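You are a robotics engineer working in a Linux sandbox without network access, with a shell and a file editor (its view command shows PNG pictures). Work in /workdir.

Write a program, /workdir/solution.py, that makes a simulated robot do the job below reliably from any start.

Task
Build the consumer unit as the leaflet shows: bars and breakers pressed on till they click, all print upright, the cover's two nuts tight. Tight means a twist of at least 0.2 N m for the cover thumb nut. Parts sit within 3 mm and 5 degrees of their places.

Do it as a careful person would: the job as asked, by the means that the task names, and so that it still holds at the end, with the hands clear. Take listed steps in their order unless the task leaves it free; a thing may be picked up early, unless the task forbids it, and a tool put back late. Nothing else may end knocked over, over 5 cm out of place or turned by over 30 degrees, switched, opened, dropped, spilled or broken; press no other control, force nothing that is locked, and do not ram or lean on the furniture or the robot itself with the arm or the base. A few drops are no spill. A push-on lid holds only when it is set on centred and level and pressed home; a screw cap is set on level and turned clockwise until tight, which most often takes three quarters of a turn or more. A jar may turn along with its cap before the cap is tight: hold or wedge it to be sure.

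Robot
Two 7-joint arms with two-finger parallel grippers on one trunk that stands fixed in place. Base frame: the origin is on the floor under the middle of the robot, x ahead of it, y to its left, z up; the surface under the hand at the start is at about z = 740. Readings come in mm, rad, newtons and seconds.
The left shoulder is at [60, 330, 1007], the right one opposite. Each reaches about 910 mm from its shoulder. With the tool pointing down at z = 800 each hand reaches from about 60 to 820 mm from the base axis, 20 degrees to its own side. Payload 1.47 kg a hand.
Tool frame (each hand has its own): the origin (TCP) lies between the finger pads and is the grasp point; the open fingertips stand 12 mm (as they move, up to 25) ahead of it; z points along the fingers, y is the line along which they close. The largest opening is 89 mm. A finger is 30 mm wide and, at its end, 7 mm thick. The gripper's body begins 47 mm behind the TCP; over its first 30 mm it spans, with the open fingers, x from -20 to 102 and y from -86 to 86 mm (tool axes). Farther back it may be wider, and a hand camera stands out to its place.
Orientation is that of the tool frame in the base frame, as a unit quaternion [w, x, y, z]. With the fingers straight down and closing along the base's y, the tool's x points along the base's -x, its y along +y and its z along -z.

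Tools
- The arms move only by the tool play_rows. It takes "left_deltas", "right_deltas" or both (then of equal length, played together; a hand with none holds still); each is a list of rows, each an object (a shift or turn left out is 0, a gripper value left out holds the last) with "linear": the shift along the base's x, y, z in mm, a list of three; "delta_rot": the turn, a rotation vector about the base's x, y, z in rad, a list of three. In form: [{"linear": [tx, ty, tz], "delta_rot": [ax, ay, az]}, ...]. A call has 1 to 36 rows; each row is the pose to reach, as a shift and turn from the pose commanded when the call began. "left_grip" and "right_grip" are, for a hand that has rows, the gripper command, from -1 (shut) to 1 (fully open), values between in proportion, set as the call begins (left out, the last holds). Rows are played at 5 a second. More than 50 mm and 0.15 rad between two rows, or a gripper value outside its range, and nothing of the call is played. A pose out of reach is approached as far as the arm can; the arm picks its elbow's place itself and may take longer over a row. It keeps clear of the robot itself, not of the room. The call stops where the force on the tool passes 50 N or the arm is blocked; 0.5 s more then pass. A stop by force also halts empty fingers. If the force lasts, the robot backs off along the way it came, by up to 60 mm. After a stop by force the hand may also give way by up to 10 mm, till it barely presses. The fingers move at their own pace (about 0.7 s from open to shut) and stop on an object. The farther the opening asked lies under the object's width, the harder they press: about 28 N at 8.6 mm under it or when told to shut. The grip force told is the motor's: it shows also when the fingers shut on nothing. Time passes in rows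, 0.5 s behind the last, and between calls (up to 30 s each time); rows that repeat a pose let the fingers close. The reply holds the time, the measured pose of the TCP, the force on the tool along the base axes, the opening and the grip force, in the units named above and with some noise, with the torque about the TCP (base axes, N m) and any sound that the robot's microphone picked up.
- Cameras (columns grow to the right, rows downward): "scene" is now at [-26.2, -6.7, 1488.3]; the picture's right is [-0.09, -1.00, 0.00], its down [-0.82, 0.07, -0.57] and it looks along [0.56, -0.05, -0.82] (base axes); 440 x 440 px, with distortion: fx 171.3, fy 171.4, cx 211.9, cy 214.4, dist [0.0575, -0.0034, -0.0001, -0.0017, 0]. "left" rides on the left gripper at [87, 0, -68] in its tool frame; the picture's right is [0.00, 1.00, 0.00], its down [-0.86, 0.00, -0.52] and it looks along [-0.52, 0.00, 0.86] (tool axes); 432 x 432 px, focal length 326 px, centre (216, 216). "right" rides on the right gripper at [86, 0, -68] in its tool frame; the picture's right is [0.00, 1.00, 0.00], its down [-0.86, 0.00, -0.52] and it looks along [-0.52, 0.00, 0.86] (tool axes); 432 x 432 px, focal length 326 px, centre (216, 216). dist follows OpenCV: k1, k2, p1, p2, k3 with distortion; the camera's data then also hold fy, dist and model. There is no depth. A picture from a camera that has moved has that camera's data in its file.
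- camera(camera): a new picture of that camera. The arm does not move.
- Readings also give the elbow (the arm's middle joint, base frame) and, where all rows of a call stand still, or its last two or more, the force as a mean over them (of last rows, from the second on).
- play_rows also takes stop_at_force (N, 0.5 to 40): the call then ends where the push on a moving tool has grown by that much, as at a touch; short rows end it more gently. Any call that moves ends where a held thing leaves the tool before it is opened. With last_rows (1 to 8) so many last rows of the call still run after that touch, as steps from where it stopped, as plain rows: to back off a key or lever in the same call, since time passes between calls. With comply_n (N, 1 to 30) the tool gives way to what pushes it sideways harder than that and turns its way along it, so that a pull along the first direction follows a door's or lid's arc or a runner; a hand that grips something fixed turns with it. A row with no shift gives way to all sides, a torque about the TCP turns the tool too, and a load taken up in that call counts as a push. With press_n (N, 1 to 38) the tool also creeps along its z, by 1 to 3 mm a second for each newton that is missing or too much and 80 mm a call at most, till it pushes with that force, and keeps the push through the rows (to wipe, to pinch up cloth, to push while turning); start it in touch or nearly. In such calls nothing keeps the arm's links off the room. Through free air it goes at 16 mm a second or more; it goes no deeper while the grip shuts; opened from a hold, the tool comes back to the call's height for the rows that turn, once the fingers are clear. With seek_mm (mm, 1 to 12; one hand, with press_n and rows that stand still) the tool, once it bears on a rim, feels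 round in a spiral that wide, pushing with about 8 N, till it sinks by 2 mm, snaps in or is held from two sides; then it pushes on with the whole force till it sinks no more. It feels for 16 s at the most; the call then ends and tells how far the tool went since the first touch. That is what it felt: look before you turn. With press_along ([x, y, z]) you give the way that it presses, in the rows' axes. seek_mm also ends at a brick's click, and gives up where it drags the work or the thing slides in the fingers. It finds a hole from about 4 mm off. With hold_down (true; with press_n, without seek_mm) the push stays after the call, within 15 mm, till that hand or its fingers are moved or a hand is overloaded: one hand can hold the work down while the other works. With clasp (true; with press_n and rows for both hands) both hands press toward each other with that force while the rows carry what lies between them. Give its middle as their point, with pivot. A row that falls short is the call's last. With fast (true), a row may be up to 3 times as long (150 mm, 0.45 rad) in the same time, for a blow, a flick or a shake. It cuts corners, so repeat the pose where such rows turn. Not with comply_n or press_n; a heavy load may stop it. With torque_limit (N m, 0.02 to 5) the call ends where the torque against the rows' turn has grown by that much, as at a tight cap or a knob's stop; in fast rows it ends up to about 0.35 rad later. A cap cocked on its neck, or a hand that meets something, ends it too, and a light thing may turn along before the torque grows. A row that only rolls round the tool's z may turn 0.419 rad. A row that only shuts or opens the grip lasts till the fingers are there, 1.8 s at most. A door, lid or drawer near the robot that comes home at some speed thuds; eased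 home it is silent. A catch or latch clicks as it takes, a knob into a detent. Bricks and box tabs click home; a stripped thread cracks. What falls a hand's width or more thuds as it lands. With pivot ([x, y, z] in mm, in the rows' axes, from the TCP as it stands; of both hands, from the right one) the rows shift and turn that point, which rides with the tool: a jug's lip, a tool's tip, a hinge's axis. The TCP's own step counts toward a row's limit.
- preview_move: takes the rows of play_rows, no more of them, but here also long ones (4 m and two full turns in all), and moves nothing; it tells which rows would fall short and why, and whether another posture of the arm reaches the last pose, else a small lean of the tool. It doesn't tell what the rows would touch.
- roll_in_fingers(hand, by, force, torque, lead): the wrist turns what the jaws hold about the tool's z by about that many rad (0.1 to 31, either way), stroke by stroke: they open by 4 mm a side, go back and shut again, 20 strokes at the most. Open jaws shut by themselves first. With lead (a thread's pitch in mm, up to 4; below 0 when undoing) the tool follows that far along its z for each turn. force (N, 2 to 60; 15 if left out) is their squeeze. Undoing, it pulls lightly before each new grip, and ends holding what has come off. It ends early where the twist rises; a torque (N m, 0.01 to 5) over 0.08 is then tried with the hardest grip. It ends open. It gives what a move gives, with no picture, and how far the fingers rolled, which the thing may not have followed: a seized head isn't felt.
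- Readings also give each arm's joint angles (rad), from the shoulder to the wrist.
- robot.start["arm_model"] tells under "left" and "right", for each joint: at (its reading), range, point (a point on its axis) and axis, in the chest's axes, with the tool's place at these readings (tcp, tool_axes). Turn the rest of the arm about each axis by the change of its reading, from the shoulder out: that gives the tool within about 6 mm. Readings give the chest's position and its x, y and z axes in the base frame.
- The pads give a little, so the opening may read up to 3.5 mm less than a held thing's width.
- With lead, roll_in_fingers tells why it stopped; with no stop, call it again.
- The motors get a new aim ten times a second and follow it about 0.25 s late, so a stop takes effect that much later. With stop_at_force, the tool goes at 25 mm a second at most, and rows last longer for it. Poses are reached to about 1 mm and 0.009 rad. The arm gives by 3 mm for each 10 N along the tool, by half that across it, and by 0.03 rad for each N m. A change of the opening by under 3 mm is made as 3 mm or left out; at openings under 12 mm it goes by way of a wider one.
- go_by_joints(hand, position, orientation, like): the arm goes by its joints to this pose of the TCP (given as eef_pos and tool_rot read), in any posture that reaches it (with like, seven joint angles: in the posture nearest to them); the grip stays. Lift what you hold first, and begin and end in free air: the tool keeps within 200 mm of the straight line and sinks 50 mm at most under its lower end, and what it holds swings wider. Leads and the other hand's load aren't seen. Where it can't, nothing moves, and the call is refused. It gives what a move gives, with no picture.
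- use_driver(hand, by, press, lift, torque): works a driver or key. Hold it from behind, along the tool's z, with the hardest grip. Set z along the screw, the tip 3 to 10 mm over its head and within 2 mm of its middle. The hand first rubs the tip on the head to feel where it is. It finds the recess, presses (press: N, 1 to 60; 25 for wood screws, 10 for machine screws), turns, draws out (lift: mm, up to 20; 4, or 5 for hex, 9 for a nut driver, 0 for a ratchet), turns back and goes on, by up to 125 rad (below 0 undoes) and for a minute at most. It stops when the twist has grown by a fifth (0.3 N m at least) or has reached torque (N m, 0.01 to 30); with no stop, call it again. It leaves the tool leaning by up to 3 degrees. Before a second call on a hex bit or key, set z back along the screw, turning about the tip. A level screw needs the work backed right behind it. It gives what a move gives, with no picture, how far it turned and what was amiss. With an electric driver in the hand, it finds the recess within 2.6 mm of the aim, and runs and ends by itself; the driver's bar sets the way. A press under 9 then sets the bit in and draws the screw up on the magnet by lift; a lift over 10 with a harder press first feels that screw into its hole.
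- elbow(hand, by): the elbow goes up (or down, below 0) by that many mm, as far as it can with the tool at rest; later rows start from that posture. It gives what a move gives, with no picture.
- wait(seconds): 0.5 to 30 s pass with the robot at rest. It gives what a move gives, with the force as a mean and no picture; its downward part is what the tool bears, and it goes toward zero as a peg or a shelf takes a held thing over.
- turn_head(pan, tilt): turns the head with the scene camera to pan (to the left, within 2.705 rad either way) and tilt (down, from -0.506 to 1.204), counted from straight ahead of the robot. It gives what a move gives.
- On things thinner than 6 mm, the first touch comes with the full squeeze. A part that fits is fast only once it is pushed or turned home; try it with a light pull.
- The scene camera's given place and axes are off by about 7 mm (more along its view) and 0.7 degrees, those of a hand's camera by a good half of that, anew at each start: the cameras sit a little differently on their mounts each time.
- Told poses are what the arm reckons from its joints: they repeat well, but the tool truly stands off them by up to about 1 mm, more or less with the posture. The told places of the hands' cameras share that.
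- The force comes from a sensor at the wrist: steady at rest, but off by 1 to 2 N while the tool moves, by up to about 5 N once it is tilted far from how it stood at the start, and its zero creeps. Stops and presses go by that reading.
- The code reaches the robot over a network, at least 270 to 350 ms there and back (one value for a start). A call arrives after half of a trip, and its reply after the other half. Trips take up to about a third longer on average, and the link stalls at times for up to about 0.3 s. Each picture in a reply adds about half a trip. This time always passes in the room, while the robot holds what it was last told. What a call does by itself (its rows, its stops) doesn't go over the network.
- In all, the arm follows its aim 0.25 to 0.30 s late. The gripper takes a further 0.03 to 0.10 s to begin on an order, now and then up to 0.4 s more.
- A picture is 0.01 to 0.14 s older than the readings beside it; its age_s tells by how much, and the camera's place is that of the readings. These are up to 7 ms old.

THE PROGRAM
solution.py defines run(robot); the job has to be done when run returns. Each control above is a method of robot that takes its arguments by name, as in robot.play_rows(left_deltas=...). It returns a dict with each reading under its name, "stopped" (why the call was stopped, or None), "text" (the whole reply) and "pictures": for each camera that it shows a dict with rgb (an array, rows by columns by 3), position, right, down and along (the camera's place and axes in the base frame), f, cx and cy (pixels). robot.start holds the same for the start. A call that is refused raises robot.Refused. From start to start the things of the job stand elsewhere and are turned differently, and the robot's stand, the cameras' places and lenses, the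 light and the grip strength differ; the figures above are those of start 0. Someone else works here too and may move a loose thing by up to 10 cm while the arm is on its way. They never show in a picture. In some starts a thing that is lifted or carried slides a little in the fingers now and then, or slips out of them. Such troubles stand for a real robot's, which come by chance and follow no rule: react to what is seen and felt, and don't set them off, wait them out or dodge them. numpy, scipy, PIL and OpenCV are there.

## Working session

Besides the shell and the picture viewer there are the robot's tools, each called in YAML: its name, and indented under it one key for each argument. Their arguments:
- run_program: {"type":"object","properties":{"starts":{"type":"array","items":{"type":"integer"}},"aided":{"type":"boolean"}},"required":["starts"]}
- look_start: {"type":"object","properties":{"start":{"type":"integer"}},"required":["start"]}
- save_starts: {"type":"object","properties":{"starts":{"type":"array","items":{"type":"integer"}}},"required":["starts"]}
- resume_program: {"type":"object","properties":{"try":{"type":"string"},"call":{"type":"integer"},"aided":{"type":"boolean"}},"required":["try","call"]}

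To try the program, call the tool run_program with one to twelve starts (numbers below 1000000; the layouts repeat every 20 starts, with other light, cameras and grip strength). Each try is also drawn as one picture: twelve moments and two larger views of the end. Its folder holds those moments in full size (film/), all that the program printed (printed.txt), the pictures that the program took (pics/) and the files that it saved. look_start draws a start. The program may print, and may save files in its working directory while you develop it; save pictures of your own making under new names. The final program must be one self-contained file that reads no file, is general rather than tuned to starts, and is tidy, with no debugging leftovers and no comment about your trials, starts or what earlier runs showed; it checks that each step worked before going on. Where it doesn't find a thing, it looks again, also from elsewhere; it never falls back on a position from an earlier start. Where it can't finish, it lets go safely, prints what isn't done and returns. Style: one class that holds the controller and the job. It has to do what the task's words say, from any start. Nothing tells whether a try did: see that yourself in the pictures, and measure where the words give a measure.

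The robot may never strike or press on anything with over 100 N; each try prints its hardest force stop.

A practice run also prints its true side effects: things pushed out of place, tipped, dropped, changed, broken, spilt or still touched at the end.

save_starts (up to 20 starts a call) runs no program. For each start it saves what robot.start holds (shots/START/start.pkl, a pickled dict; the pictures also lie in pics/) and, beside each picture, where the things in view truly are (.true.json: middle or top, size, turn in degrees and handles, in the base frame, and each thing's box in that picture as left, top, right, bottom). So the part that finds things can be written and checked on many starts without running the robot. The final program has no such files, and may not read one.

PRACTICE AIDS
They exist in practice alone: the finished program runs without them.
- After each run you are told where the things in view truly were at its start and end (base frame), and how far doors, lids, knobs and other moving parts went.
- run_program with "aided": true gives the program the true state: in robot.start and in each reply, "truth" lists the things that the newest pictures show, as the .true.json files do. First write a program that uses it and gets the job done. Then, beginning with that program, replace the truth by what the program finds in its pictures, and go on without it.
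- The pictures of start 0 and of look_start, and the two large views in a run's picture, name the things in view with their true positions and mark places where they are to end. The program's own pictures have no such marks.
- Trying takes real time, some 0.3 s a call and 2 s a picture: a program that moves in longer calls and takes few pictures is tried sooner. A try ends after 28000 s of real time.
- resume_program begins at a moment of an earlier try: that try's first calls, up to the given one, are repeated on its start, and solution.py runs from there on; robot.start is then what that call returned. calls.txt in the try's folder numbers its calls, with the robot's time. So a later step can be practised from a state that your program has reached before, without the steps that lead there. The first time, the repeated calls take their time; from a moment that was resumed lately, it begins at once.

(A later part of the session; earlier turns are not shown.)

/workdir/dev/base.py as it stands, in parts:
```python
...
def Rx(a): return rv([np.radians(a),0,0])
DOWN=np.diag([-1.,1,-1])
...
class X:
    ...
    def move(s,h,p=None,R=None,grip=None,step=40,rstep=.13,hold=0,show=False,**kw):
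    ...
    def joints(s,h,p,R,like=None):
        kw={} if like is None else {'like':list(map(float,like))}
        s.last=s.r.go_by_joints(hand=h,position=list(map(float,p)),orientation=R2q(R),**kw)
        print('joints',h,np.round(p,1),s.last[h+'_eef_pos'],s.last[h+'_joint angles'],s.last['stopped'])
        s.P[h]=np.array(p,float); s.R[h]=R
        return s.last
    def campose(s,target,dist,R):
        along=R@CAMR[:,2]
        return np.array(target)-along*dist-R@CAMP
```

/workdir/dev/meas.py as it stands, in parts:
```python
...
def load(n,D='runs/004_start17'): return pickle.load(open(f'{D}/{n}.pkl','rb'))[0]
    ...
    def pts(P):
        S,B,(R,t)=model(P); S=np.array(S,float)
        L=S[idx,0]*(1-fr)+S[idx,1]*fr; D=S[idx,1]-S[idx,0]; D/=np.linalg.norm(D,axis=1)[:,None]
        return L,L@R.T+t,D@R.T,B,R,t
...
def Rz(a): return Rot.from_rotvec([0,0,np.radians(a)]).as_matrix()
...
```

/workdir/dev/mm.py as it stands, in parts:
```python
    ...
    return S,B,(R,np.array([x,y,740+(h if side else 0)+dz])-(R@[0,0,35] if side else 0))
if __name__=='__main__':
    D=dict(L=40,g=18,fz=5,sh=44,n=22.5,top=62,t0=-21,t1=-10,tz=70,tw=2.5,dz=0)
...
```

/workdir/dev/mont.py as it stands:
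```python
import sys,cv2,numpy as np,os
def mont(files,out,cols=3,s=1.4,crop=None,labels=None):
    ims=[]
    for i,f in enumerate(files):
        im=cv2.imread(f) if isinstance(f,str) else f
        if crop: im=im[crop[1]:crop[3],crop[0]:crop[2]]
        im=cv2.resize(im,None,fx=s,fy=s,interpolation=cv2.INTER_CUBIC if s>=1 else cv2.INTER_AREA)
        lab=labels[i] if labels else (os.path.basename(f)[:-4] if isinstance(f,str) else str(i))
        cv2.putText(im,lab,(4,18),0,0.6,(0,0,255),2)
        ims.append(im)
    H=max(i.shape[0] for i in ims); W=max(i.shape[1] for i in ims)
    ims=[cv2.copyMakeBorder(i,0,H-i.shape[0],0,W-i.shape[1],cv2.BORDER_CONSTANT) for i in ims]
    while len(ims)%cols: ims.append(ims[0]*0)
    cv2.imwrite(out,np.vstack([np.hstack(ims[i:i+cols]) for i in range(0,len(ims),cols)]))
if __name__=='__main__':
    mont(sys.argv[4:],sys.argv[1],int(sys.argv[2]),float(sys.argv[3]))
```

View /workdir/v/a.png

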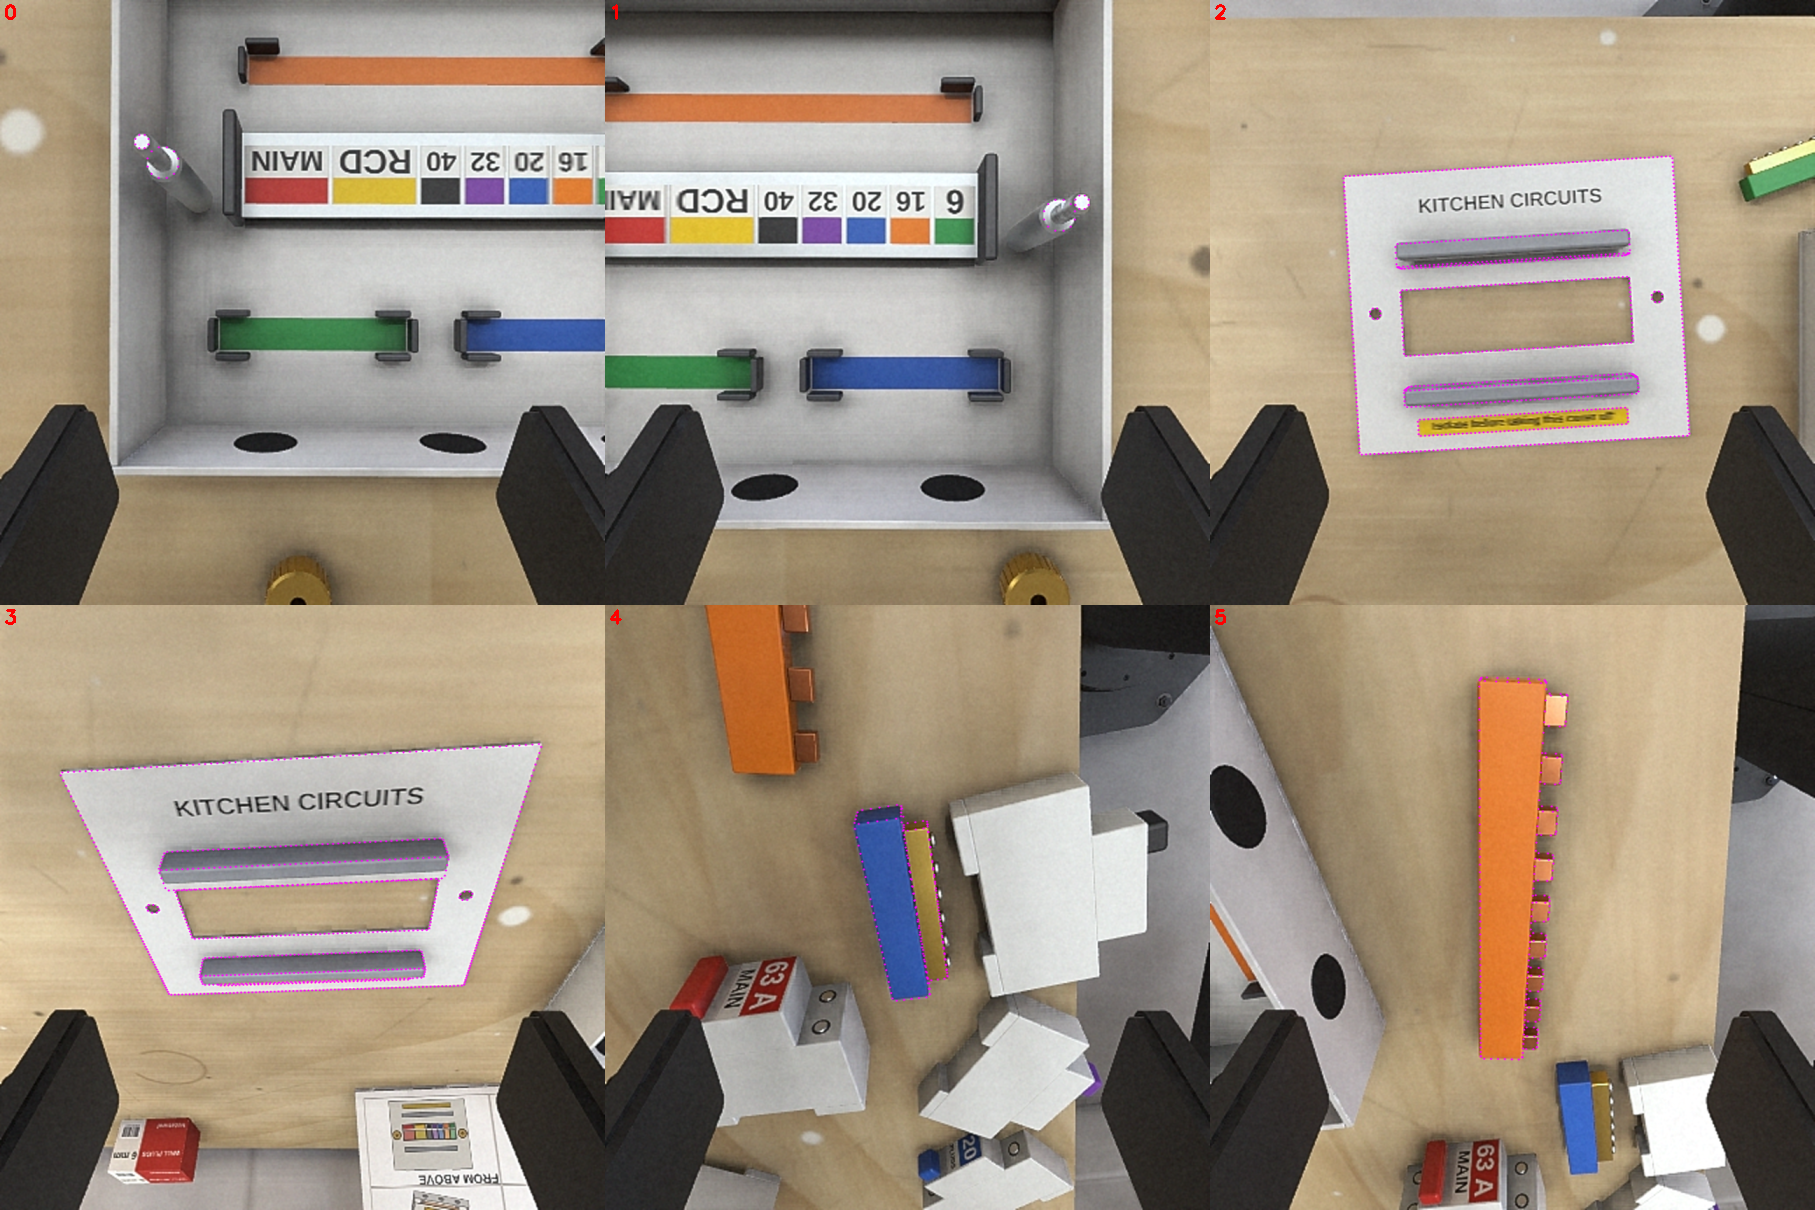

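```bash
cd /workdir
cat > dev/kin.py <<'EOF'
import numpy as np
def turn(axis, angle):
    """Rotation matrices about unit axes; both arguments broadcast."""
    k = np.asarray(axis, float)
    a = np.asarray(angle, float)[..., None, None]
    cross = np.cross(k[..., None, :], -np.eye(3))
    return np.eye(3) + np.sin(a) * cross + (1 - np.cos(a)) * (cross @ cross)
def dot(a,b): return np.sum(a*b,axis=-1)
def rotate(R,v): return np.einsum('...ij,...j->...i',R,v)
def frame(R,p):
    R=np.asarray(R,float); p=np.asarray(p,float)
    T=np.zeros(np.broadcast_shapes(R.shape[:-2],p.shape[:-1])+(4,4)); T[...,:3,:3]=R; T[...,:3,3]=p; T[...,3,3]=1
    return T
def place(T,p): return rotate(T[...,:3,:3],p)+T[...,:3,3]
def angle_about(k,p,q): return np.arctan2(dot(k,np.cross(p,q)),dot(p,q)-dot(k,p)*dot(k,q))
def angles_for(h,k,p,d):
    fixed=dot(h,k)*dot(k,p); a=dot(h,p)-fixed; b=dot(h,np.cross(k,p))
    c=(d-fixed)/np.maximum(np.hypot(a,b),1e-9)
    spread=np.where(abs(c)<=1,np.arccos(np.clip(c,-1,1)),np.nan)
    return np.arctan2(b,a)+np.stack([spread,-spread])
class Arm:
    def __init__(s,start,h):
        m=start['arm_model'][h]; C=np.array(start['chest axes']).T; c=np.array(start['chest position'])
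        s.at=np.array(m['at']); s.range=np.array(m['range']); s.w=np.array(m['axis'])@C.T; s.w/=np.linalg.norm(s.w,axis=1)[:,None]
        s.p=np.array(m['point'])@C.T+c
        U,_,V=np.linalg.svd(C@np.array(m['tool_axes']).T)
        s.M=frame(U@V,C@m['tcp']+c)
    def screw(s,i,d):
        R=turn(s.w[i],d); return frame(R,s.p[i]-rotate(R,s.p[i]))
    def fk(s,q):
        q=np.asarray(q); T=np.eye(4); pts=[]
        for i in range(7):
            T=T@s.screw(i,q[...,i]-s.at[i]); pts.append(place(T,s.p[i]))
        return T@s.M,np.stack(pts,-2)
    def ik(s,T,n=90):
        w=s.w; S,E,W=s.p[0],s.p[3],s.p[4]
        d7=np.linspace(*s.range[6],n)-s.at[6]
        G=(T@np.linalg.inv(s.M))[...,None,:,:]@s.screw(6,-d7)
        v=place(np.linalg.inv(G),S)-W
        d4=angles_for(E-S,w[3],W-E,(dot(v,v)-dot(E-S,E-S)-dot(W-E,W-E))/2)
        mid=s.range[:,0]/2+s.range[:,1]/2
        q4=(d4+s.at[3]-mid[3]+np.pi)%(2*np.pi)
        d4=np.where(q4[0]<q4[1],d4[0],d4[1])
        u=place(s.screw(3,-d4),S)-W
        d6=angles_for(w[4],w[5],v,dot(w[4],u))
        R6=turn(w[5],d6); d5=angle_about(w[4],rotate(R6,v),u)
        R=G[...,:3,:3]@np.swapaxes(turn(w[3],d4)@turn(w[4],d5)@R6,-1,-2)
        a=rotate(R,w[2])
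        d2=angles_for(w[0],w[1],w[2],dot(w[0],a))
        R2=turn(w[1],d2); d1=angle_about(w[0],rotate(R2,w[2]),a)
        d3=angle_about(w[2],w[1],rotate(np.swapaxes(turn(w[0],d1)@R2,-1,-2)@R,w[1]))
        q=np.stack(np.broadcast_arrays(d1,d2,d3,d4,d5,d6,d7),-1)+s.at
        q=(q-mid+np.pi)%(2*np.pi)-np.pi+mid
        q=np.moveaxis(q,(0,1),(-4,-3)); return q.reshape(q.shape[:-4]+(-1,7))
    def best(s,T,near=None):
        q=s.ik(T); m=np.minimum(q-s.range[:,0],s.range[:,1]-q)
        c=(np.maximum(0,.5-m)**2).sum(-1)*10+.5*q[...,2]**2+.2*q[...,4]**2
        if near is not None: c=c+.05*((q-near)**2).sum(-1)
        c=np.where(np.isnan(c)|(m.min(-1)<.05),np.inf,c)
        i=c.argmin(-1); return q[i],c[i]
if __name__=='__main__':
    import pickle,time
    st=pickle.load(open('shots/0/start.pkl','rb'))
    for h in('left','right'):
        a=Arm(st,h); q=np.array([.3,.4,-.2,1.7,.5,1.2,.7]); T,_=a.fk(q)
        t=time.time(); Q=a.ik(T); print(time.time()-t,Q.shape); ok=~np.isnan(Q).any(1)
        print(ok.sum(),abs(a.fk(Q[ok])[0]-T).max(),a.best(T))
        T0,p=a.fk(np.zeros(7)); print(np.round(T0,2),np.round(p,1))
        t=time.time(); Q=a.ik(np.stack([T]*100)); print(time.time()-t,Q.shape)
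EOF
python3 dev/kin.py
cat > dev/e3.py <<'EOF'
def run(robot):
    x=X(robot); A={h:Arm(robot.start,h) for h in('left','right')}
    def go(h,p,R):
        T=frame(R,p); q,c=A[h].best(T,np.array(x.last[h+'_joint angles']))
        t0=x.last['time_s']; q0=np.array(x.last[h+'_joint angles']); t=time.time()
        print('plan',np.round(q,2),round(c,2),'maxdq',abs(q-q0).max().round(2))
        try: x.joints(h,p,R,q)
        except robot.Refused as e: print('REFUSED',e); return
        qq=np.array(x.last[h+'_joint angles'])
        print('   dt',round(x.last['time_s']-t0,1),'real',round(time.time()-t,1),'fk err',np.round(A[h].fk(qq)[0][:3,3]-x.last[h+'_eef_pos'],1))
    def q(h): print('   q',x.last[h+'_joint angles'])
    go('left',[400,300,950],Rz(180)@DOWN); print(x.last['text'])
    x.move('left',[400,300,880]); q('left'); x.move('left',[400,300,950]); q('left')
    go('left',[300,100,950],Rz(-90)@DOWN)
    x.move('left',[300,100,880]); q('left'); x.move('left',[300,100,950]); q('left')
    go('left',[750,300,900],Rz(90)@DOWN)
    x.move('left',[750,300,840]); q('left'); x.move('left',[750,300,900]); q('left')
    go('left',[230,250,900],Rz(120)@DOWN)
    x.move('left',[230,250,850]); q('left'); x.move('left',[230,250,900]); q('left')
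    # hand-over pose
    RL=Rx(-45)@Rz(90)@DOWN; RR=Rx(45)@Rz(90)@DOWN
    print('z',RL[:,2],RR[:,2],'x',RL[:,0],RR[:,0])
    c=np.array([400,0,920.])
    go('left',c,RL)
    go('right',c-RR[:,2]*160,RR)
    print(robot.preview_move(right_deltas=[{'linear':list(RR[:,2]*k)} for k in (40,80,100,110,120)])['text'])
    x.move('left',grip=-.2); x.move('right',grip=.2)
    for k in (100,70,50,40,35,30):
        x.move('right',c-RR[:,2]*k,step=15); q('right')
        if k in (70,40): robot.camera(camera='scene'); robot.camera(camera='left'); robot.camera(camera='right')
    x.move('right',c-RR[:,2]*160)
    r=robot.preview_move(right_deltas=[{'linear':[600,0,0]}]); print(r)
EOF
cat dev/base.py dev/kin.py dev/e3.py | sed "s/^if __name__=='__main__':/if False:/" > solution.py
```

```text
0.0012056827545166016 (360, 7)
40 0.08435816430971954 (array([        nan,         nan,         nan, -0.07188826,         nan,
               nan, -3.05433   ]), np.float64(inf))
[[-1.0000e+00  0.0000e+00  0.0000e+00 -4.0920e+01]
 [-0.0000e+00 -1.0000e+00  0.0000e+00  3.2991e+02]
 [ 0.0000e+00  0.0000e+00  1.0000e+00  1.8892e+03]
 [ 0.0000e+00  0.0000e+00  0.0000e+00  1.0000e+00]] [[  60.1  330.  1007. ]
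 [  60.1  330.  1007. ]
 [  60.1  330.  1300. ]
 [ 112.6  330.1 1300. ]
 [  35.1  330.  1642.4]
 [  35.1  330.  1642.4]
 [ -40.9  330.  1739.4]]
0.02985525131225586 (100, 360, 7)
0.0011527538299560547 (360, 7)
40 0.08980841752355673 (array([        nan,         nan,         nan, -0.07668123,         nan,
               nan, -3.05433   ]), np.float64(inf))
[[-1.0000e+00  0.0000e+00  0.0000e+00 -4.0350e+01]
 [-0.0000e+00 -1.0000e+00  0.0000e+00 -3.3007e+02]
 [ 0.0000e+00  0.0000e+00  1.0000e+00  1.8894e+03]
 [ 0.0000e+00  0.0000e+00  0.0000e+00  1.0000e+00]] [[  60.3 -330.  1007. ]
 [  60.3 -330.  1007. ]
 [  60.4 -329.9 1300. ]
 [ 112.9 -330.  1300. ]
 [  35.5 -330.  1642.6]
 [  35.5 -330.  1642.6]
 [ -40.4 -330.  1739.6]]
0.026778697967529297 (100, 360, 7)
```

run_program:
  starts: [0]

```text
start 0: the program ran to its end; ended at 48 s after 31 calls; force stops 0; side effects: none; picture: runs/005_start0/film.png
truly, at the start (base frame, mm): consumer unit base middle [515.0, -100.0, 776.0], turned -90.0 degrees; consumer unit cover middle [402.0, -367.0, 750.0], turned 16.0 degrees; neutral terminal bar middle [290.0, -139.0, 747.0], turned 89.0 degrees; earth terminal bar middle [351.0, -159.0, 747.0], turned -29.0 degrees; insulated busbar middle [459.0, 127.0, 746.0], turned -97.0 degrees; main switch module middle [308.0, 359.0, 758.0], turned 178.0 degrees; earth leakage module middle [385.0, 202.0, 758.0], turned -179.0 degrees; hob breaker module middle [563.0, 136.0, 749.0], turned -36.0 degrees; oven breaker module middle [478.0, 360.0, 749.0], turned -93.0 degrees; socket breaker module middle [338.0, 81.0, 749.0], turned -148.0 degrees; fridge breaker module middle [299.0, 181.0, 749.0], turned -18.0 degrees; light breaker module middle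 [689.0, 16.0, 749.0], turned 88.0 degrees; cover thumb nut middle [709.0, -295.0, 748.0], turned -144.0 degrees; cover thumb nut middle [620.0, -461.0, 748.0], turned -85.0 degrees
truly, at the end (base frame, mm): consumer unit base middle [515.0, -100.0, 776.0], turned -90.0 degrees; consumer unit cover middle [402.0, -367.0, 750.0], turned 16.0 degrees; neutral terminal bar middle [290.0, -139.0, 747.0], turned 89.0 degrees; earth terminal bar middle [351.0, -159.0, 747.0], turned -29.0 degrees; insulated busbar middle [459.0, 127.0, 746.0], turned -97.0 degrees; main switch module middle [308.0, 359.0, 758.0], turned 178.0 degrees; earth leakage module middle [385.0, 202.0, 758.0], turned -179.0 degrees; hob breaker module middle [563.0, 136.0, 749.0], turned -36.0 degrees; oven breaker module middle [478.0, 360.0, 749.0], turned -93.0 degrees; socket breaker module middle [338.0, 81.0, 749.0], turned -148.0 degrees; fridge breaker module middle [299.0, 181.0, 749.0], turned -18.0 degrees; light breaker module middle [689.0, 16.0, 749.0], turned 88.0 degrees; cover thumb nut middle [620.0, -461.0, 748.0], turned -85.0 degrees; leaflet middle [834.0, -42.0, 873.0], turned -84.0 degrees
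.4  0.1] F [0.1, -0.1, 0.0] w 88.9 None [] t 22.2 real 0.8
   q [0.717, -1.063, -0.37, 3.115, -0.367, 1.087, -0.342]
move left [230. 250. 900.] err [-0.3  0.1  0.3] F [0.3, 0.0, -0.1] w 88.9 None [] t 23.5 real 1.0
   q [0.752, -1.145, -0.305, 3.0, -0.295, 1.278, -0.342]
z [ 0.         -0.70710678 -0.70710678] [ 0.          0.70710678 -0.70710678] x [-2.22044605e-16 -7.07106781e-01  7.07106781e-01] [-2.22044605e-16 -7.07106781e-01 -7.07106781e-01]
plan [ 0.31 -0.09  0.26  2.45  1.23  0.71 -1.96] 0.7 maxdq 1.61
joints left [400.   0. 920.] [400.2, -0.7, 920.0] [0.353, -0.093, 0.222, 2.45, 1.23, 0.702, -1.955] None
   dt 2.8 real 1.9 fk err [-0.  -0.7  1. ]
plan [ 0.35 -0.43 -0.13  2.44  0.83  1.08  1.41] 1.04 maxdq 3.83
joints right [ 400.  -113.1 1033.1] [399.7, -113.0, 1033.5] [0.374, -0.435, -0.148, 2.449, 0.819, 1.07, 1.415] None
   dt 5.3 real 3.6 fk err [0.1 0.  0.5]
every row is in reach
move left [400.   0. 920.] err [ 0.  -0.3  0. ] F [0.4, 0.3, 0.1] w 36.1 None [] t 33.4 real 0.9
move right [ 400.  -113.1 1033.1] err [-0.6  0.1  0.4] F [1.1, -0.1, 0.0] w 52.8 None [] t 34.9 real 0.9
move right [400.  -70.7 990.7] err [-0.3  0.  -0.4] F [1.1, 0.0, 0.1] w 52.8 None [] t 36.8 real 1.2
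   q [0.44, -0.333, -0.08, 2.489, 0.944, 0.913, 1.354]
move right [400.  -49.5 969.5] err [ 0.  -0.   0.3] F [1.0, -0.1, 0.5] w 52.8 None [] t 38.3 real 1.2
   q [0.475, -0.271, -0.047, 2.492, 1.019, 0.838, 1.314]
move right [400.  -35.4 955.4] err [-0.4 -0.5 -0.2] F [1.1, 0.0, 0.0] w 52.8 None [] t 41.1 real 0.9
   q [0.499, -0.225, -0.028, 2.491, 1.072, 0.791, 1.283]
move right [400.  -28.3 948.3] err [-0.5 -0.8 -0.5] F [1.0, -0.2, 0.0] w 52.8 None [] t 42.2 real 0.7
   q [0.51, -0.201, -0.017, 2.487, 1.1, 0.768, 1.265]
move right [400.  -24.7 944.7] err [ 0.1 -0.3  0.1] F [1.0, -0.2, 0.1] w 52.8 None [] t 44.8 real 0.8
   q [0.515, -0.187, -0.01, 2.482, 1.114, 0.756, 1.258]
move right [400.  -21.2 941.2] err [-0.4 -0.4  0.5] F [1.3, -0.5, 0.5] w 52.8 None [] t 45.9 real 0.8
   q [0.522, -0.176, -0.007, 2.48, 1.126, 0.747, 1.25]
move right [ 400.  -113.1 1033.1] err [-0.5 -0.6  0.2] F [0.9, -0.1, 0.2] w 52.8 None [] t 47.7 real 1.3
{'stopped': None, 'text': 'right hand would fall short: row 1 (row 1: the arm is stretched; short by 246.0 mm and 0.0 rad; no clear posture reaches the last pose from here)', 'right hand would fall short': 'row 1 (row 1: the arm is stretched; short by 246.0 mm and 0.0 rad; no clear posture reaches the last pose from here)', 'pictures': {}}
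```

```bash
cd /workdir; head -52 runs/005_start0/printed.txt | cut -c1-200; ls runs/005_start0/pics; python3 dev/mont.py v/a.png 3 1.2 $(ls runs/005_start0/pics/*.png | tail -3)
```

```text
plan [ 0.13 -0.42 -0.04  2.5  -0.02  1.06  0.1 ] 0.37 maxdq 2.59
joints left [400 300 950] [399.8, 299.5, 950.3] [0.094, -0.422, -0.002, 2.501, -0.005, 1.061, 0.094] None
   dt 3.8 real 2.4 fk err [ 0.1 -0.  -0.2]
time_s: 3.8
left_eef_pos: [399.8, 299.5, 950.3]
left_tool_rot: [-0.002, 1.0, -0.001, 0.001]
left_force: [0.2, -0.3, 0.0]
left_wrist_torque: [0.04, 0.02, -0.01]
left_width: 88.9
left_grip_force: 0.1
left_joint angles: [0.094, -0.422, -0.002, 2.501, -0.005, 1.061, 0.094]
left_elbow: [-12.0, 337.0, 1296.0]
right_eef_pos: [419.0, -197.0, 1037.4]
right_tool_rot: [0.0, 0.0, 1.0, 0.0]
right_force: [-0.1, 0.1, 0.0]
right_wrist_torque: [-0.02, -0.01, 0.0]
right_width: 88.9
right_grip_force: 0.1
right_joint angles: [1.403, -0.536, -0.838, 2.149, -0.396, 1.386, -2.424]
right_elbow: [77.9, -454.0, 1277.0]
chest position: [0.2, -0.0, 1007.0]
chest axes: [[1.0, 0.0, 0.0], [0.0, 1.0, 0.0], [0.0, 0.0, 1.0]]
head pan, tilt: [-0.089, 0.969]
move left [400. 300. 880.] err [ 0.   0.  -0.3] F [-0.1, 0.3, -0.2] w 88.9 None [] t 5.0 real 0.8
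   q [0.093, -0.307, -0.002, 2.623, -0.007, 0.826, 0.093]
move left [400. 300. 950.] err [-0.4  0.3  0. ] F [0.1, 0.4, -0.2] w 88.9 None [] t 6.3 real 1.0
   q [0.091, -0.424, -0.002, 2.503, -0.005, 1.059, 0.091]
plan [ 0.68 -0.46  0.08  2.53  0.04  1.07  2.3 ] 0.27 maxdq 2.21
joints left [300 100 950] [300.1, 100.0, 950.5] [0.663, -0.457, 0.094, 2.525, 0.042, 1.072, 2.299] None
   dt 3.5 real 2.3 fk err [ 0.2  0.4 -0.1]
move left [300. 100. 880.] err [ 0.2 -0.4  0.5] F [0.3, 0.1, 0.1] w 88.9 None [] t 11.0 real 0.8
   q [0.649, -0.344, 0.117, 2.649, 0.049, 0.834, 2.297]
move left [300. 100. 950.] err [ 0.  -0.1 -0.3] F [0.3, 0.2, -0.2] w 88.9 None [] t 12.6 real 1.3
   q [0.672, -0.456, 0.082, 2.525, 0.042, 1.068, 2.295]
plan [  nan   nan   nan   nan   nan   nan -3.05] inf maxdq nan
REFUSED NaN is not a number from -17.4533 to 17.4533
move left [750. 300. 840.] err [0.2 0.2 0.2] F [0.1, -0.5, 0.4] w 88.9 None [] t 16.4 real 2.4
   q [0.136, 0.951, -0.178, 0.986, 0.157, 1.218, 1.545]
move left [750. 300. 900.] err [-0.1 -0.2 -0.8] F [0.1, 0.1, -0.3] w 88.9 None [] t 17.6 real 1.0
   q [0.131, 0.916, -0.185, 0.88, 0.15, 1.358, 1.555]
plan [ 0.79 -1.15 -0.34  2.99 -0.33  1.29 -0.31] 1.85 maxdq 2.11
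joints left [230 250 900] [229.4, 250.3, 899.2] [0.761, -1.147, -0.314, 3.002, -0.304, 1.279, -0.326] None
   dt 3.4 real 2.5 fk err [ 0.1  0.1 -0.1]
move left [230. 250. 850.] err [-0.4  0.4  0.1] F [0.1, -0.1, 0.0] w 88.9 None [] t 22.2 real 0.8
   q [0.717, -1.063, -0.37, 3.115, -0.367, 1.087, -0.342]
move left [230. 250. 900.] err [-0.3  0.1  0.3] F [0.3, 0.0, -0.1] w 88.9 None [] t 23.5 real 1.0
   q [0.752, -1.145, -0.305, 3.0, -0.295, 1.278, -0.342]
z [ 0.         -0.70710678 -0.70710678] [ 0.          0.70710678 -0.70710678] x [-2.22044605e-16 -7.07106781e-01  7.07106781e-01] [-2.22044605e-16 -7.07106781e-01 -7.07106781e-01]
plan [ 0.31 -0.09  0.26  2.45  1.23  0.71 -1.96] 0.7 maxdq 1.61
joints left [400.   0. 920.] [400.2, -0.7, 920.0] [0.353, -0.093, 0.222, 2.45, 1.23, 0.702, -1.955] None
   dt 2.8 real 1.9 fk err [-0.  -0.7  1. ]
plan [ 0.35 -0.43 -0.13  2.44  0.83  1.08  1.41] 1.04 maxdq 3.83
000_left.json
000_left.png
000_right.json
000_right.png
000_scene.json
000_scene.png
025_scene.json
025_scene.png
026_left.json
026_left.png
027_right.json
027_right.png
030_scene.json
030_scene.png
031_left.json
031_left.png
032_right.json
032_right.png
```

View /workdir/v/a.png

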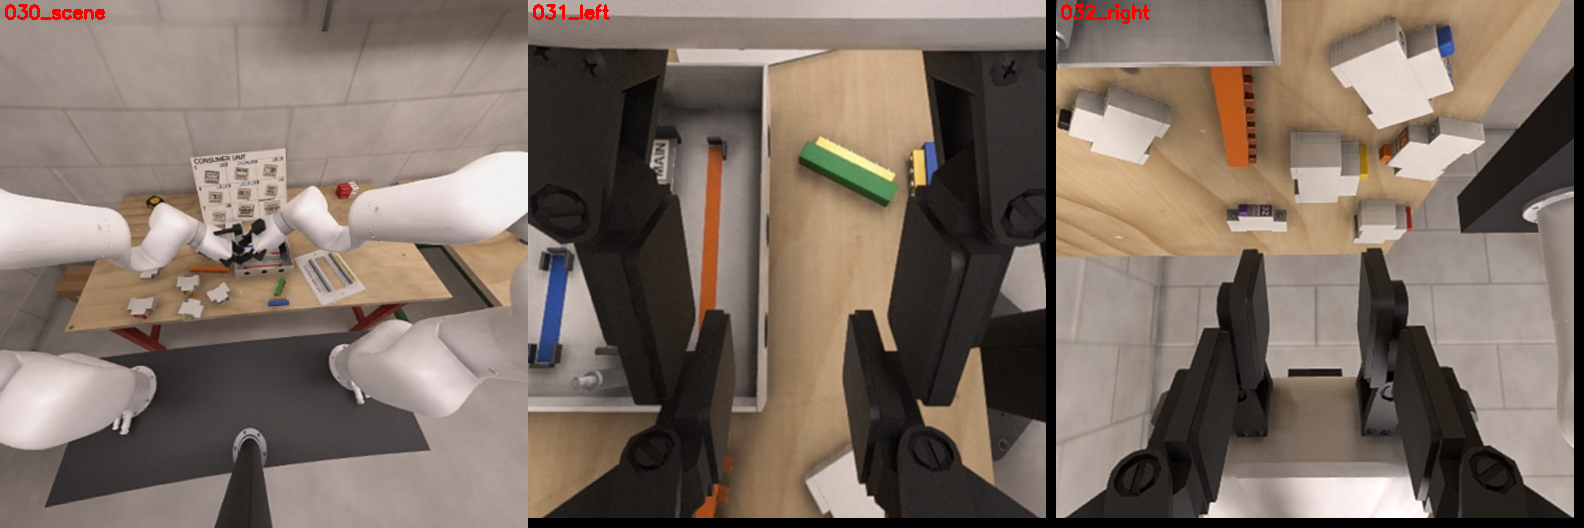

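```bash
cd /workdir; python3 - <<'EOF'
s=open('dev/kin.py').read()
s=s.replace("""        q4=(d4+s.at[3]-mid[3]+np.pi)%(2*np.pi)
        d4=np.where(q4[0]<q4[1],d4[0],d4[1])
""","""        d4=d4[0 if dot(E-S,np.cross(w[3],W-E))<0 else 1]
""")
s=s[:s.index("if __name__")]
open('dev/kin.py','w').write(s)
EOF
cat >> dev/base.py <<'EOF'
class Y(X):
    def __init__(s,robot):
        X.__init__(s,robot); s.A={h:Arm(robot.start,h) for h in('left','right')} if 'arm_model' in robot.start else pickle.load(open('/workdir/dev/arms.pkl','rb'))
    def go(s,h,p,R):
        q,c=s.A[h].best(frame(R,p),np.array(s.last[h+'_joint angles'])); return s.joints(h,p,R,q)
    def snap(s,h,name):
        r=s.r.camera(camera=h); pic=r['pictures'][h]
        pickle.dump((pic,{k:v for k,v in s.last.items() if k!='pictures'}),open(name+'.pkl','wb')); cv2.imwrite(name+'.png',pic['rgb'][:,:,::-1]); return r
def G(w): return float(w/88.9*2-1)
def extra(r): return [l for l in r['text'].split('\n') if not l.startswith(('left_','right_','chest','head','time_s','left joints','right joints'))]
EOF
cat > dev/e4.py <<'EOF'
def run(robot):
    x=Y(robot)
    # gripper profile seen by the right camera
    x.go('left',[450,50,1000],Rz(90)@DOWN)
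    R=Rx(90-31+0)@Rz(90)@DOWN
    for nm,yaw in (('gy',90),('gx',0)):
        x.go('left',[450,50,1000],Rz(yaw)@DOWN)
        x.go('right',x.campose([450,50,1060],300,R),R)
        for w in (89,45,14):
            x.move('left',grip=G(min(w,88.9)),hold=3); x.snap('right',f'{nm}{w}')
    x.go('right',[400,-350,1000],DOWN)
    Rm=Rz(52.5); pm=np.array([479.4,267,740])
    Rg=DOWN; tg=np.array([-7.,0,44+1+24.3])
    x.move('left',grip=G(58))
    x.go('left',pm+Rm@tg+[0,0,60],Rm@Rg)
    x.move('left',pm+Rm@tg,step=15,hold=2)
    x.move('left',grip=-1,hold=4,show=True); x.snap('left','grip')
    x.move('left',x.P['left']+[0,0,110],step=25)
    Rb=Rz(-90); seat=np.array([515,-100,740])+Rb@[-54,-8,7.5]
    off=Rb@[1.5,0,0]
    x.go('left',seat+Rb@tg+[0,0,100]+off,Rb@Rg)
    x.move('left',seat+Rb@tg+[0,0,20]+off,step=15,hold=2); x.snap('left','hover')
    for z in list(np.arange(7,-12,-1.)):
        r=x.move('left',seat+Rb@tg+[0,0,z]+off,hold=2); print('    z',z,r['left_wrist_torque'],extra(r))
        if r['left_force'][2]>42: break
    r=x.snap('left','pressed'); print([t for t in r['truth'] if 'fridge' in t['name'] or 'base' in t['name']])
    for z in (0,1,2,3,4):
        r=x.move('left',seat+Rb@tg+[0,0,z]+off,hold=2); print('    z',z,r['left_wrist_torque'],extra(r))
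    x.move('left',seat+Rb@tg+off,hold=2)
    x.move('left',grip=G(55),hold=3)
    x.move('left',x.P['left']+[0,0,60],step=25)
    r=x.snap('left','after'); print([t for t in r['truth'] if 'fridge' in t['name'] or 'base' in t['name']])
EOF
cat dev/base.py dev/kin.py dev/e4.py > solution.py
```

```text
(no output)
```

run_program:
  starts: [17]
  aided: true

```text
start 17: the program ran to its end; ended at 88 s after 51 calls; force stops 0; side effects: none; picture: runs/006_start17/film.png
truly, at the start (base frame, mm): consumer unit base middle [515.0, -100.0, 776.0], turned -90.0 degrees; consumer unit cover middle [469.0, -420.0, 750.0], turned 94.0 degrees; neutral terminal bar middle [327.0, 100.0, 747.0], turned -92.0 degrees; earth terminal bar middle [368.0, -223.0, 747.0], turned -70.0 degrees; insulated busbar middle [343.0, -38.0, 746.0], turned -102.0 degrees; main switch module middle [401.0, 145.0, 758.0], turned -89.0 degrees; earth leakage module middle [618.0, 169.0, 758.0], turned -138.0 degrees; hob breaker module middle [268.0, 100.0, 749.0], turned 160.0 degrees; oven breaker module middle [291.0, 205.0, 749.0], turned 113.0 degrees; socket breaker module middle [318.0, 291.0, 749.0], turned -56.0 degrees; fridge breaker module middle [480.0, 267.0, 775.0], turned 52.0 degrees; light breaker module middle [339.0, 396.0, 749.0], turned -80.0 degrees; cover thumb nut middle [681.0, -157.0, 748.0], turned -99.0 degrees; cover thumb nut middle [663.0, 6.0, 748.0], turned -10.0 degrees; leaflet middle [838.0, -147.0, 873.0], turned -84.0 degrees
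truly, at the end (base frame, mm): consumer unit base middle [513.0, -99.0, 776.0], turned -89.0 degrees; consumer unit cover middle [469.0, -420.0, 750.0], turned 94.0 degrees; neutral terminal bar middle [327.0, 100.0, 747.0], turned -92.0 degrees; earth terminal bar middle [368.0, -223.0, 747.0], turned -70.0 degrees; insulated busbar middle [343.0, -38.0, 746.0], turned -102.0 degrees; main switch module middle [401.0, 145.0, 758.0], turned -89.0 degrees; earth leakage module middle [618.0, 169.0, 758.0], turned -138.0 degrees; hob breaker module middle [268.0, 100.0, 749.0], turned 160.0 degrees; oven breaker module middle [291.0, 205.0, 749.0], turned 113.0 degrees; socket breaker module middle [318.0, 291.0, 749.0], turned -56.0 degrees; fridge breaker module middle [505.0, -46.0, 783.0], turned -89.0 degrees; light breaker module middle [339.0, 396.0, 749.0], turned -80.0 degrees; cover thumb nut middle [681.0, -157.0, 748.0], turned -99.0 degrees; leaflet middle [838.0, -147.0, 873.0], turned -84.0 degrees
.8] err [1.1 0.2 5.4] F [-2.7, 4.9, 7.0] w 44.8 None [] t 63.5 real 2.2
    z 0.0 [0.22, 0.1, -0.04] []
move left [507.  -40.5 815.8] err [1.3 0.1 6.2] F [-3.0, 5.4, 8.1] w 44.8 None [] t 65.1 real 2.4
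    z -1.0 [0.26, 0.12, -0.05] []
move left [507.  -40.5 814.8] err [1.4 0.3 7.1] F [-3.5, 5.0, 9.8] w 44.8 None [] t 66.6 real 2.4
    z -2.0 [0.22, 0.22, -0.03] []
move left [507.  -40.5 813.8] err [1.5 0.1 7.9] F [-4.3, 6.5, 11.6] w 44.8 None [] t 68.1 real 2.7
    z -3.0 [0.26, 0.16, -0.05] []
move left [507.  -40.5 812.8] err [ 2.  -1.6  7.9] F [-4.3, 6.3, 20.8] w 44.8 None [] t 69.7 real 2.5
    z -4.0 [0.14, 0.39, -0.02] []
move left [507.  -40.5 811.8] err [ 2.1 -1.7  8.4] F [-5.2, 7.5, 32.4] w 45.2 None [] t 71.2 real 2.5
    z -5.0 [0.12, 0.62, -0.04] []
move left [507.  -40.5 810.8] err [ 2.5 -1.3  9. ] F [-7.1, 10.0, 45.2] w 45.2 None [] t 72.7 real 2.5
    z -6.0 [0.17, 1.03, -0.06] []
[{'name': 'consumer unit base', 'centre': [515.0, -100.0, 776.0], 'size': [236.0, 200.0, 73.0], 'yaw': -90.0, 'tilt': 0, 'foot_top_z': [740.0, 813.0]}, {'name': 'fridge breaker module', 'centre': [509.0, -48.0, 786.0], 'size': [18.0, 80.0, 70.0], 'yaw': -90.0, 'tilt': 4, 'foot_top_z': [750.0, 822.0]}]
move left [507.  -40.5 816.8] err [ 1.6 -0.8  2.9] F [-4.9, 9.2, 47.5] w 45.2 None [] t 74.8 real 2.8
    z 0 [0.05, 0.92, -0.1] []
move left [507.  -40.5 817.8] err [ 1.4 -0.8  1.8] F [-5.2, 9.0, 46.9] w 45.2 None [] t 76.3 real 2.5
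    z 1 [0.01, 0.86, -0.1] []
move left [507.  -40.5 818.8] err [ 1.2 -0.8  0.7] F [-4.6, 8.3, 44.8] w 45.2 None [] t 77.8 real 2.5
    z 2 [-0.02, 0.76, -0.03] []
move left [507.  -40.5 819.8] err [ 1.1 -0.8 -0.4] F [-4.0, 7.8, 43.6] w 45.2 None [] t 79.3 real 2.6
    z 3 [-0.02, 0.93, -0.09] []
move left [507.  -40.5 820.8] err [ 0.1 -0.3 -4.8] F [0.6, 4.5, 32.3] w 45.2 None [] t 80.8 real 2.5
    z 4 [-0.28, 0.54, -0.15] ['heard: snap']
move left [507.  -40.5 816.8] err [ 0.1 -0.2 -0.8] F [-6.2, 9.8, 43.7] w 45.2 None [] t 82.4 real 2.8
move left [507.  -40.5 816.8] err [ 0.2 -0.2 -0.8] F [0.2, 0.1, -0.2] w 55.3 None [] t 85.2 real 3.4
move left [507.  -40.5 876.8] err [ -7.8   4.6 -33.2] F [0.1, 0.1, -0.4] w 55.3 None [] t 87.2 real 2.1
[{'name': 'consumer unit base', 'centre': [513.0, -99.0, 776.0], 'size': [236.0, 200.0, 73.0], 'yaw': -89.0, 'tilt': 0, 'foot_top_z': [740.0, 813.0]}, {'name': 'fridge breaker module', 'centre': [505.0, -46.0, 783.0], 'size': [18.0, 80.0, 70.0], 'yaw': -89.0, 'tilt': 1, 'foot_top_z': [747.0, 819.0]}]
```

```bash
cd /workdir; D=runs/006_start17; grep -v "^left_\|^right_\|^chest\|^head" $D/printed.txt | cut -c1-150 | sed -n 12,45p;  grep "grip_force" $D/printed.txt; python3 dev/mont.py v/a.png 5 .9 $D/{gy89,gy45,gy14,gx89,gx14,grip,hover,pressed,after}.png
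```

```text
joints right [ 400 -350 1000] [399.6, -350.3, 999.3] [-1.107, -0.737, 0.817, 2.354, 0.522, 1.374, 2.592] None
move left [ 450.   50. 1000.] err [-0.5 -0.4  0.2] F [0.4, 0.4, -0.3] w 58.0 None [] t 33.4 real 1.1
joints left [475.1 261.4 869.3] [475.2, 261.9, 869.5] [-0.387, -0.026, 0.548, 2.37, 0.026, 0.792, -2.08] None
move left [475.1 261.4 809.3] err [-0.3  0.1  0. ] F [0.1, 0.5, -0.2] w 58.0 None [] t 37.3 real 1.8
move left [475.1 261.4 809.3] err [-0.3  0.2  0.3] F [0.1, 0.1, -0.2] w 44.8 None [] t 39.6 real 2.3
time_s: 39.6
left joints allow a turn about the tool's z of: [1.047, -5.061]
move left [475.1 261.4 919.3] err [-0.2  0.1  0.7] F [0.2, -0.2, -1.5] w 44.8 None [] t 42.0 real 2.5
joints left [507.  -40.5 916.8] [506.8, -40.3, 916.9] [0.77, 0.414, -0.091, 1.642, 0.04, 1.089, 2.236] None
move left [507.  -40.5 836.8] err [-0.2 -0.1 -0.1] F [0.0, 0.0, -1.2] w 44.8 None [] t 50.7 real 3.6
move left [507.  -40.5 823.8] err [-0.4  0.3 -0.1] F [-1.2, 1.9, -1.2] w 44.8 None [] t 52.7 real 2.1
    z 7.0 [0.1, 0.09, -0.02] []
move left [507.  -40.5 822.8] err [0.5 0.5 0.8] F [-1.1, 3.0, 0.5] w 44.8 None [] t 54.3 real 2.0
    z 6.0 [0.18, 0.02, -0.03] []
move left [507.  -40.5 821.8] err [0.5 0.5 1.8] F [-1.2, 2.9, 0.4] w 44.8 None [] t 55.9 real 2.5
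    z 5.0 [0.18, 0.0, -0.03] []
move left [507.  -40.5 820.8] err [0.7 0.5 2.3] F [-0.7, 3.4, 2.2] w 44.8 None [] t 57.4 real 2.1
    z 4.0 [0.17, 0.03, -0.03] []
move left [507.  -40.5 819.8] err [0.9 0.3 3. ] F [-1.0, 3.5, 3.5] w 44.8 None [] t 58.9 real 2.3
    z 3.0 [0.23, 0.03, -0.03] []
move left [507.  -40.5 818.8] err [1.  0.3 3.6] F [-1.3, 4.0, 4.5] w 44.8 None [] t 60.4 real 2.1
    z 2.0 [0.21, 0.07, -0.04] []
move left [507.  -40.5 817.8] err [1.1 0.3 4.5] F [-1.4, 4.5, 5.3] w 44.8 None [] t 62.1 real 2.5
    z 1.0 [0.2, 0.13, -0.05] []
move left [507.  -40.5 816.8] err [1.1 0.2 5.4] F [-2.7, 4.9, 7.0] w 44.8 None [] t 63.5 real 2.2
    z 0.0 [0.22, 0.1, -0.04] []
move left [507.  -40.5 815.8] err [1.3 0.1 6.2] F [-3.0, 5.4, 8.1] w 44.8 None [] t 65.1 real 2.4
    z -1.0 [0.26, 0.12, -0.05] []
move left [507.  -40.5 814.8] err [1.4 0.3 7.1] F [-3.5, 5.0, 9.8] w 44.8 None [] t 66.6 real 2.4
    z -2.0 [0.22, 0.22, -0.03] []
move left [507.  -40.5 813.8] err [1.5 0.1 7.9] F [-4.3, 6.5, 11.6] w 44.8 None [] t 68.1 real 2.7
    z -3.0 [0.26, 0.16, -0.05] []
move left [507.  -40.5 812.8] err [ 2.  -1.6  7.9] F [-4.3, 6.3, 20.8] w 44.8 None [] t 69.7 real 2.5
    z -4.0 [0.14, 0.39, -0.02] []
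left_grip_force: 27.8
right_grip_force: 0.1
```

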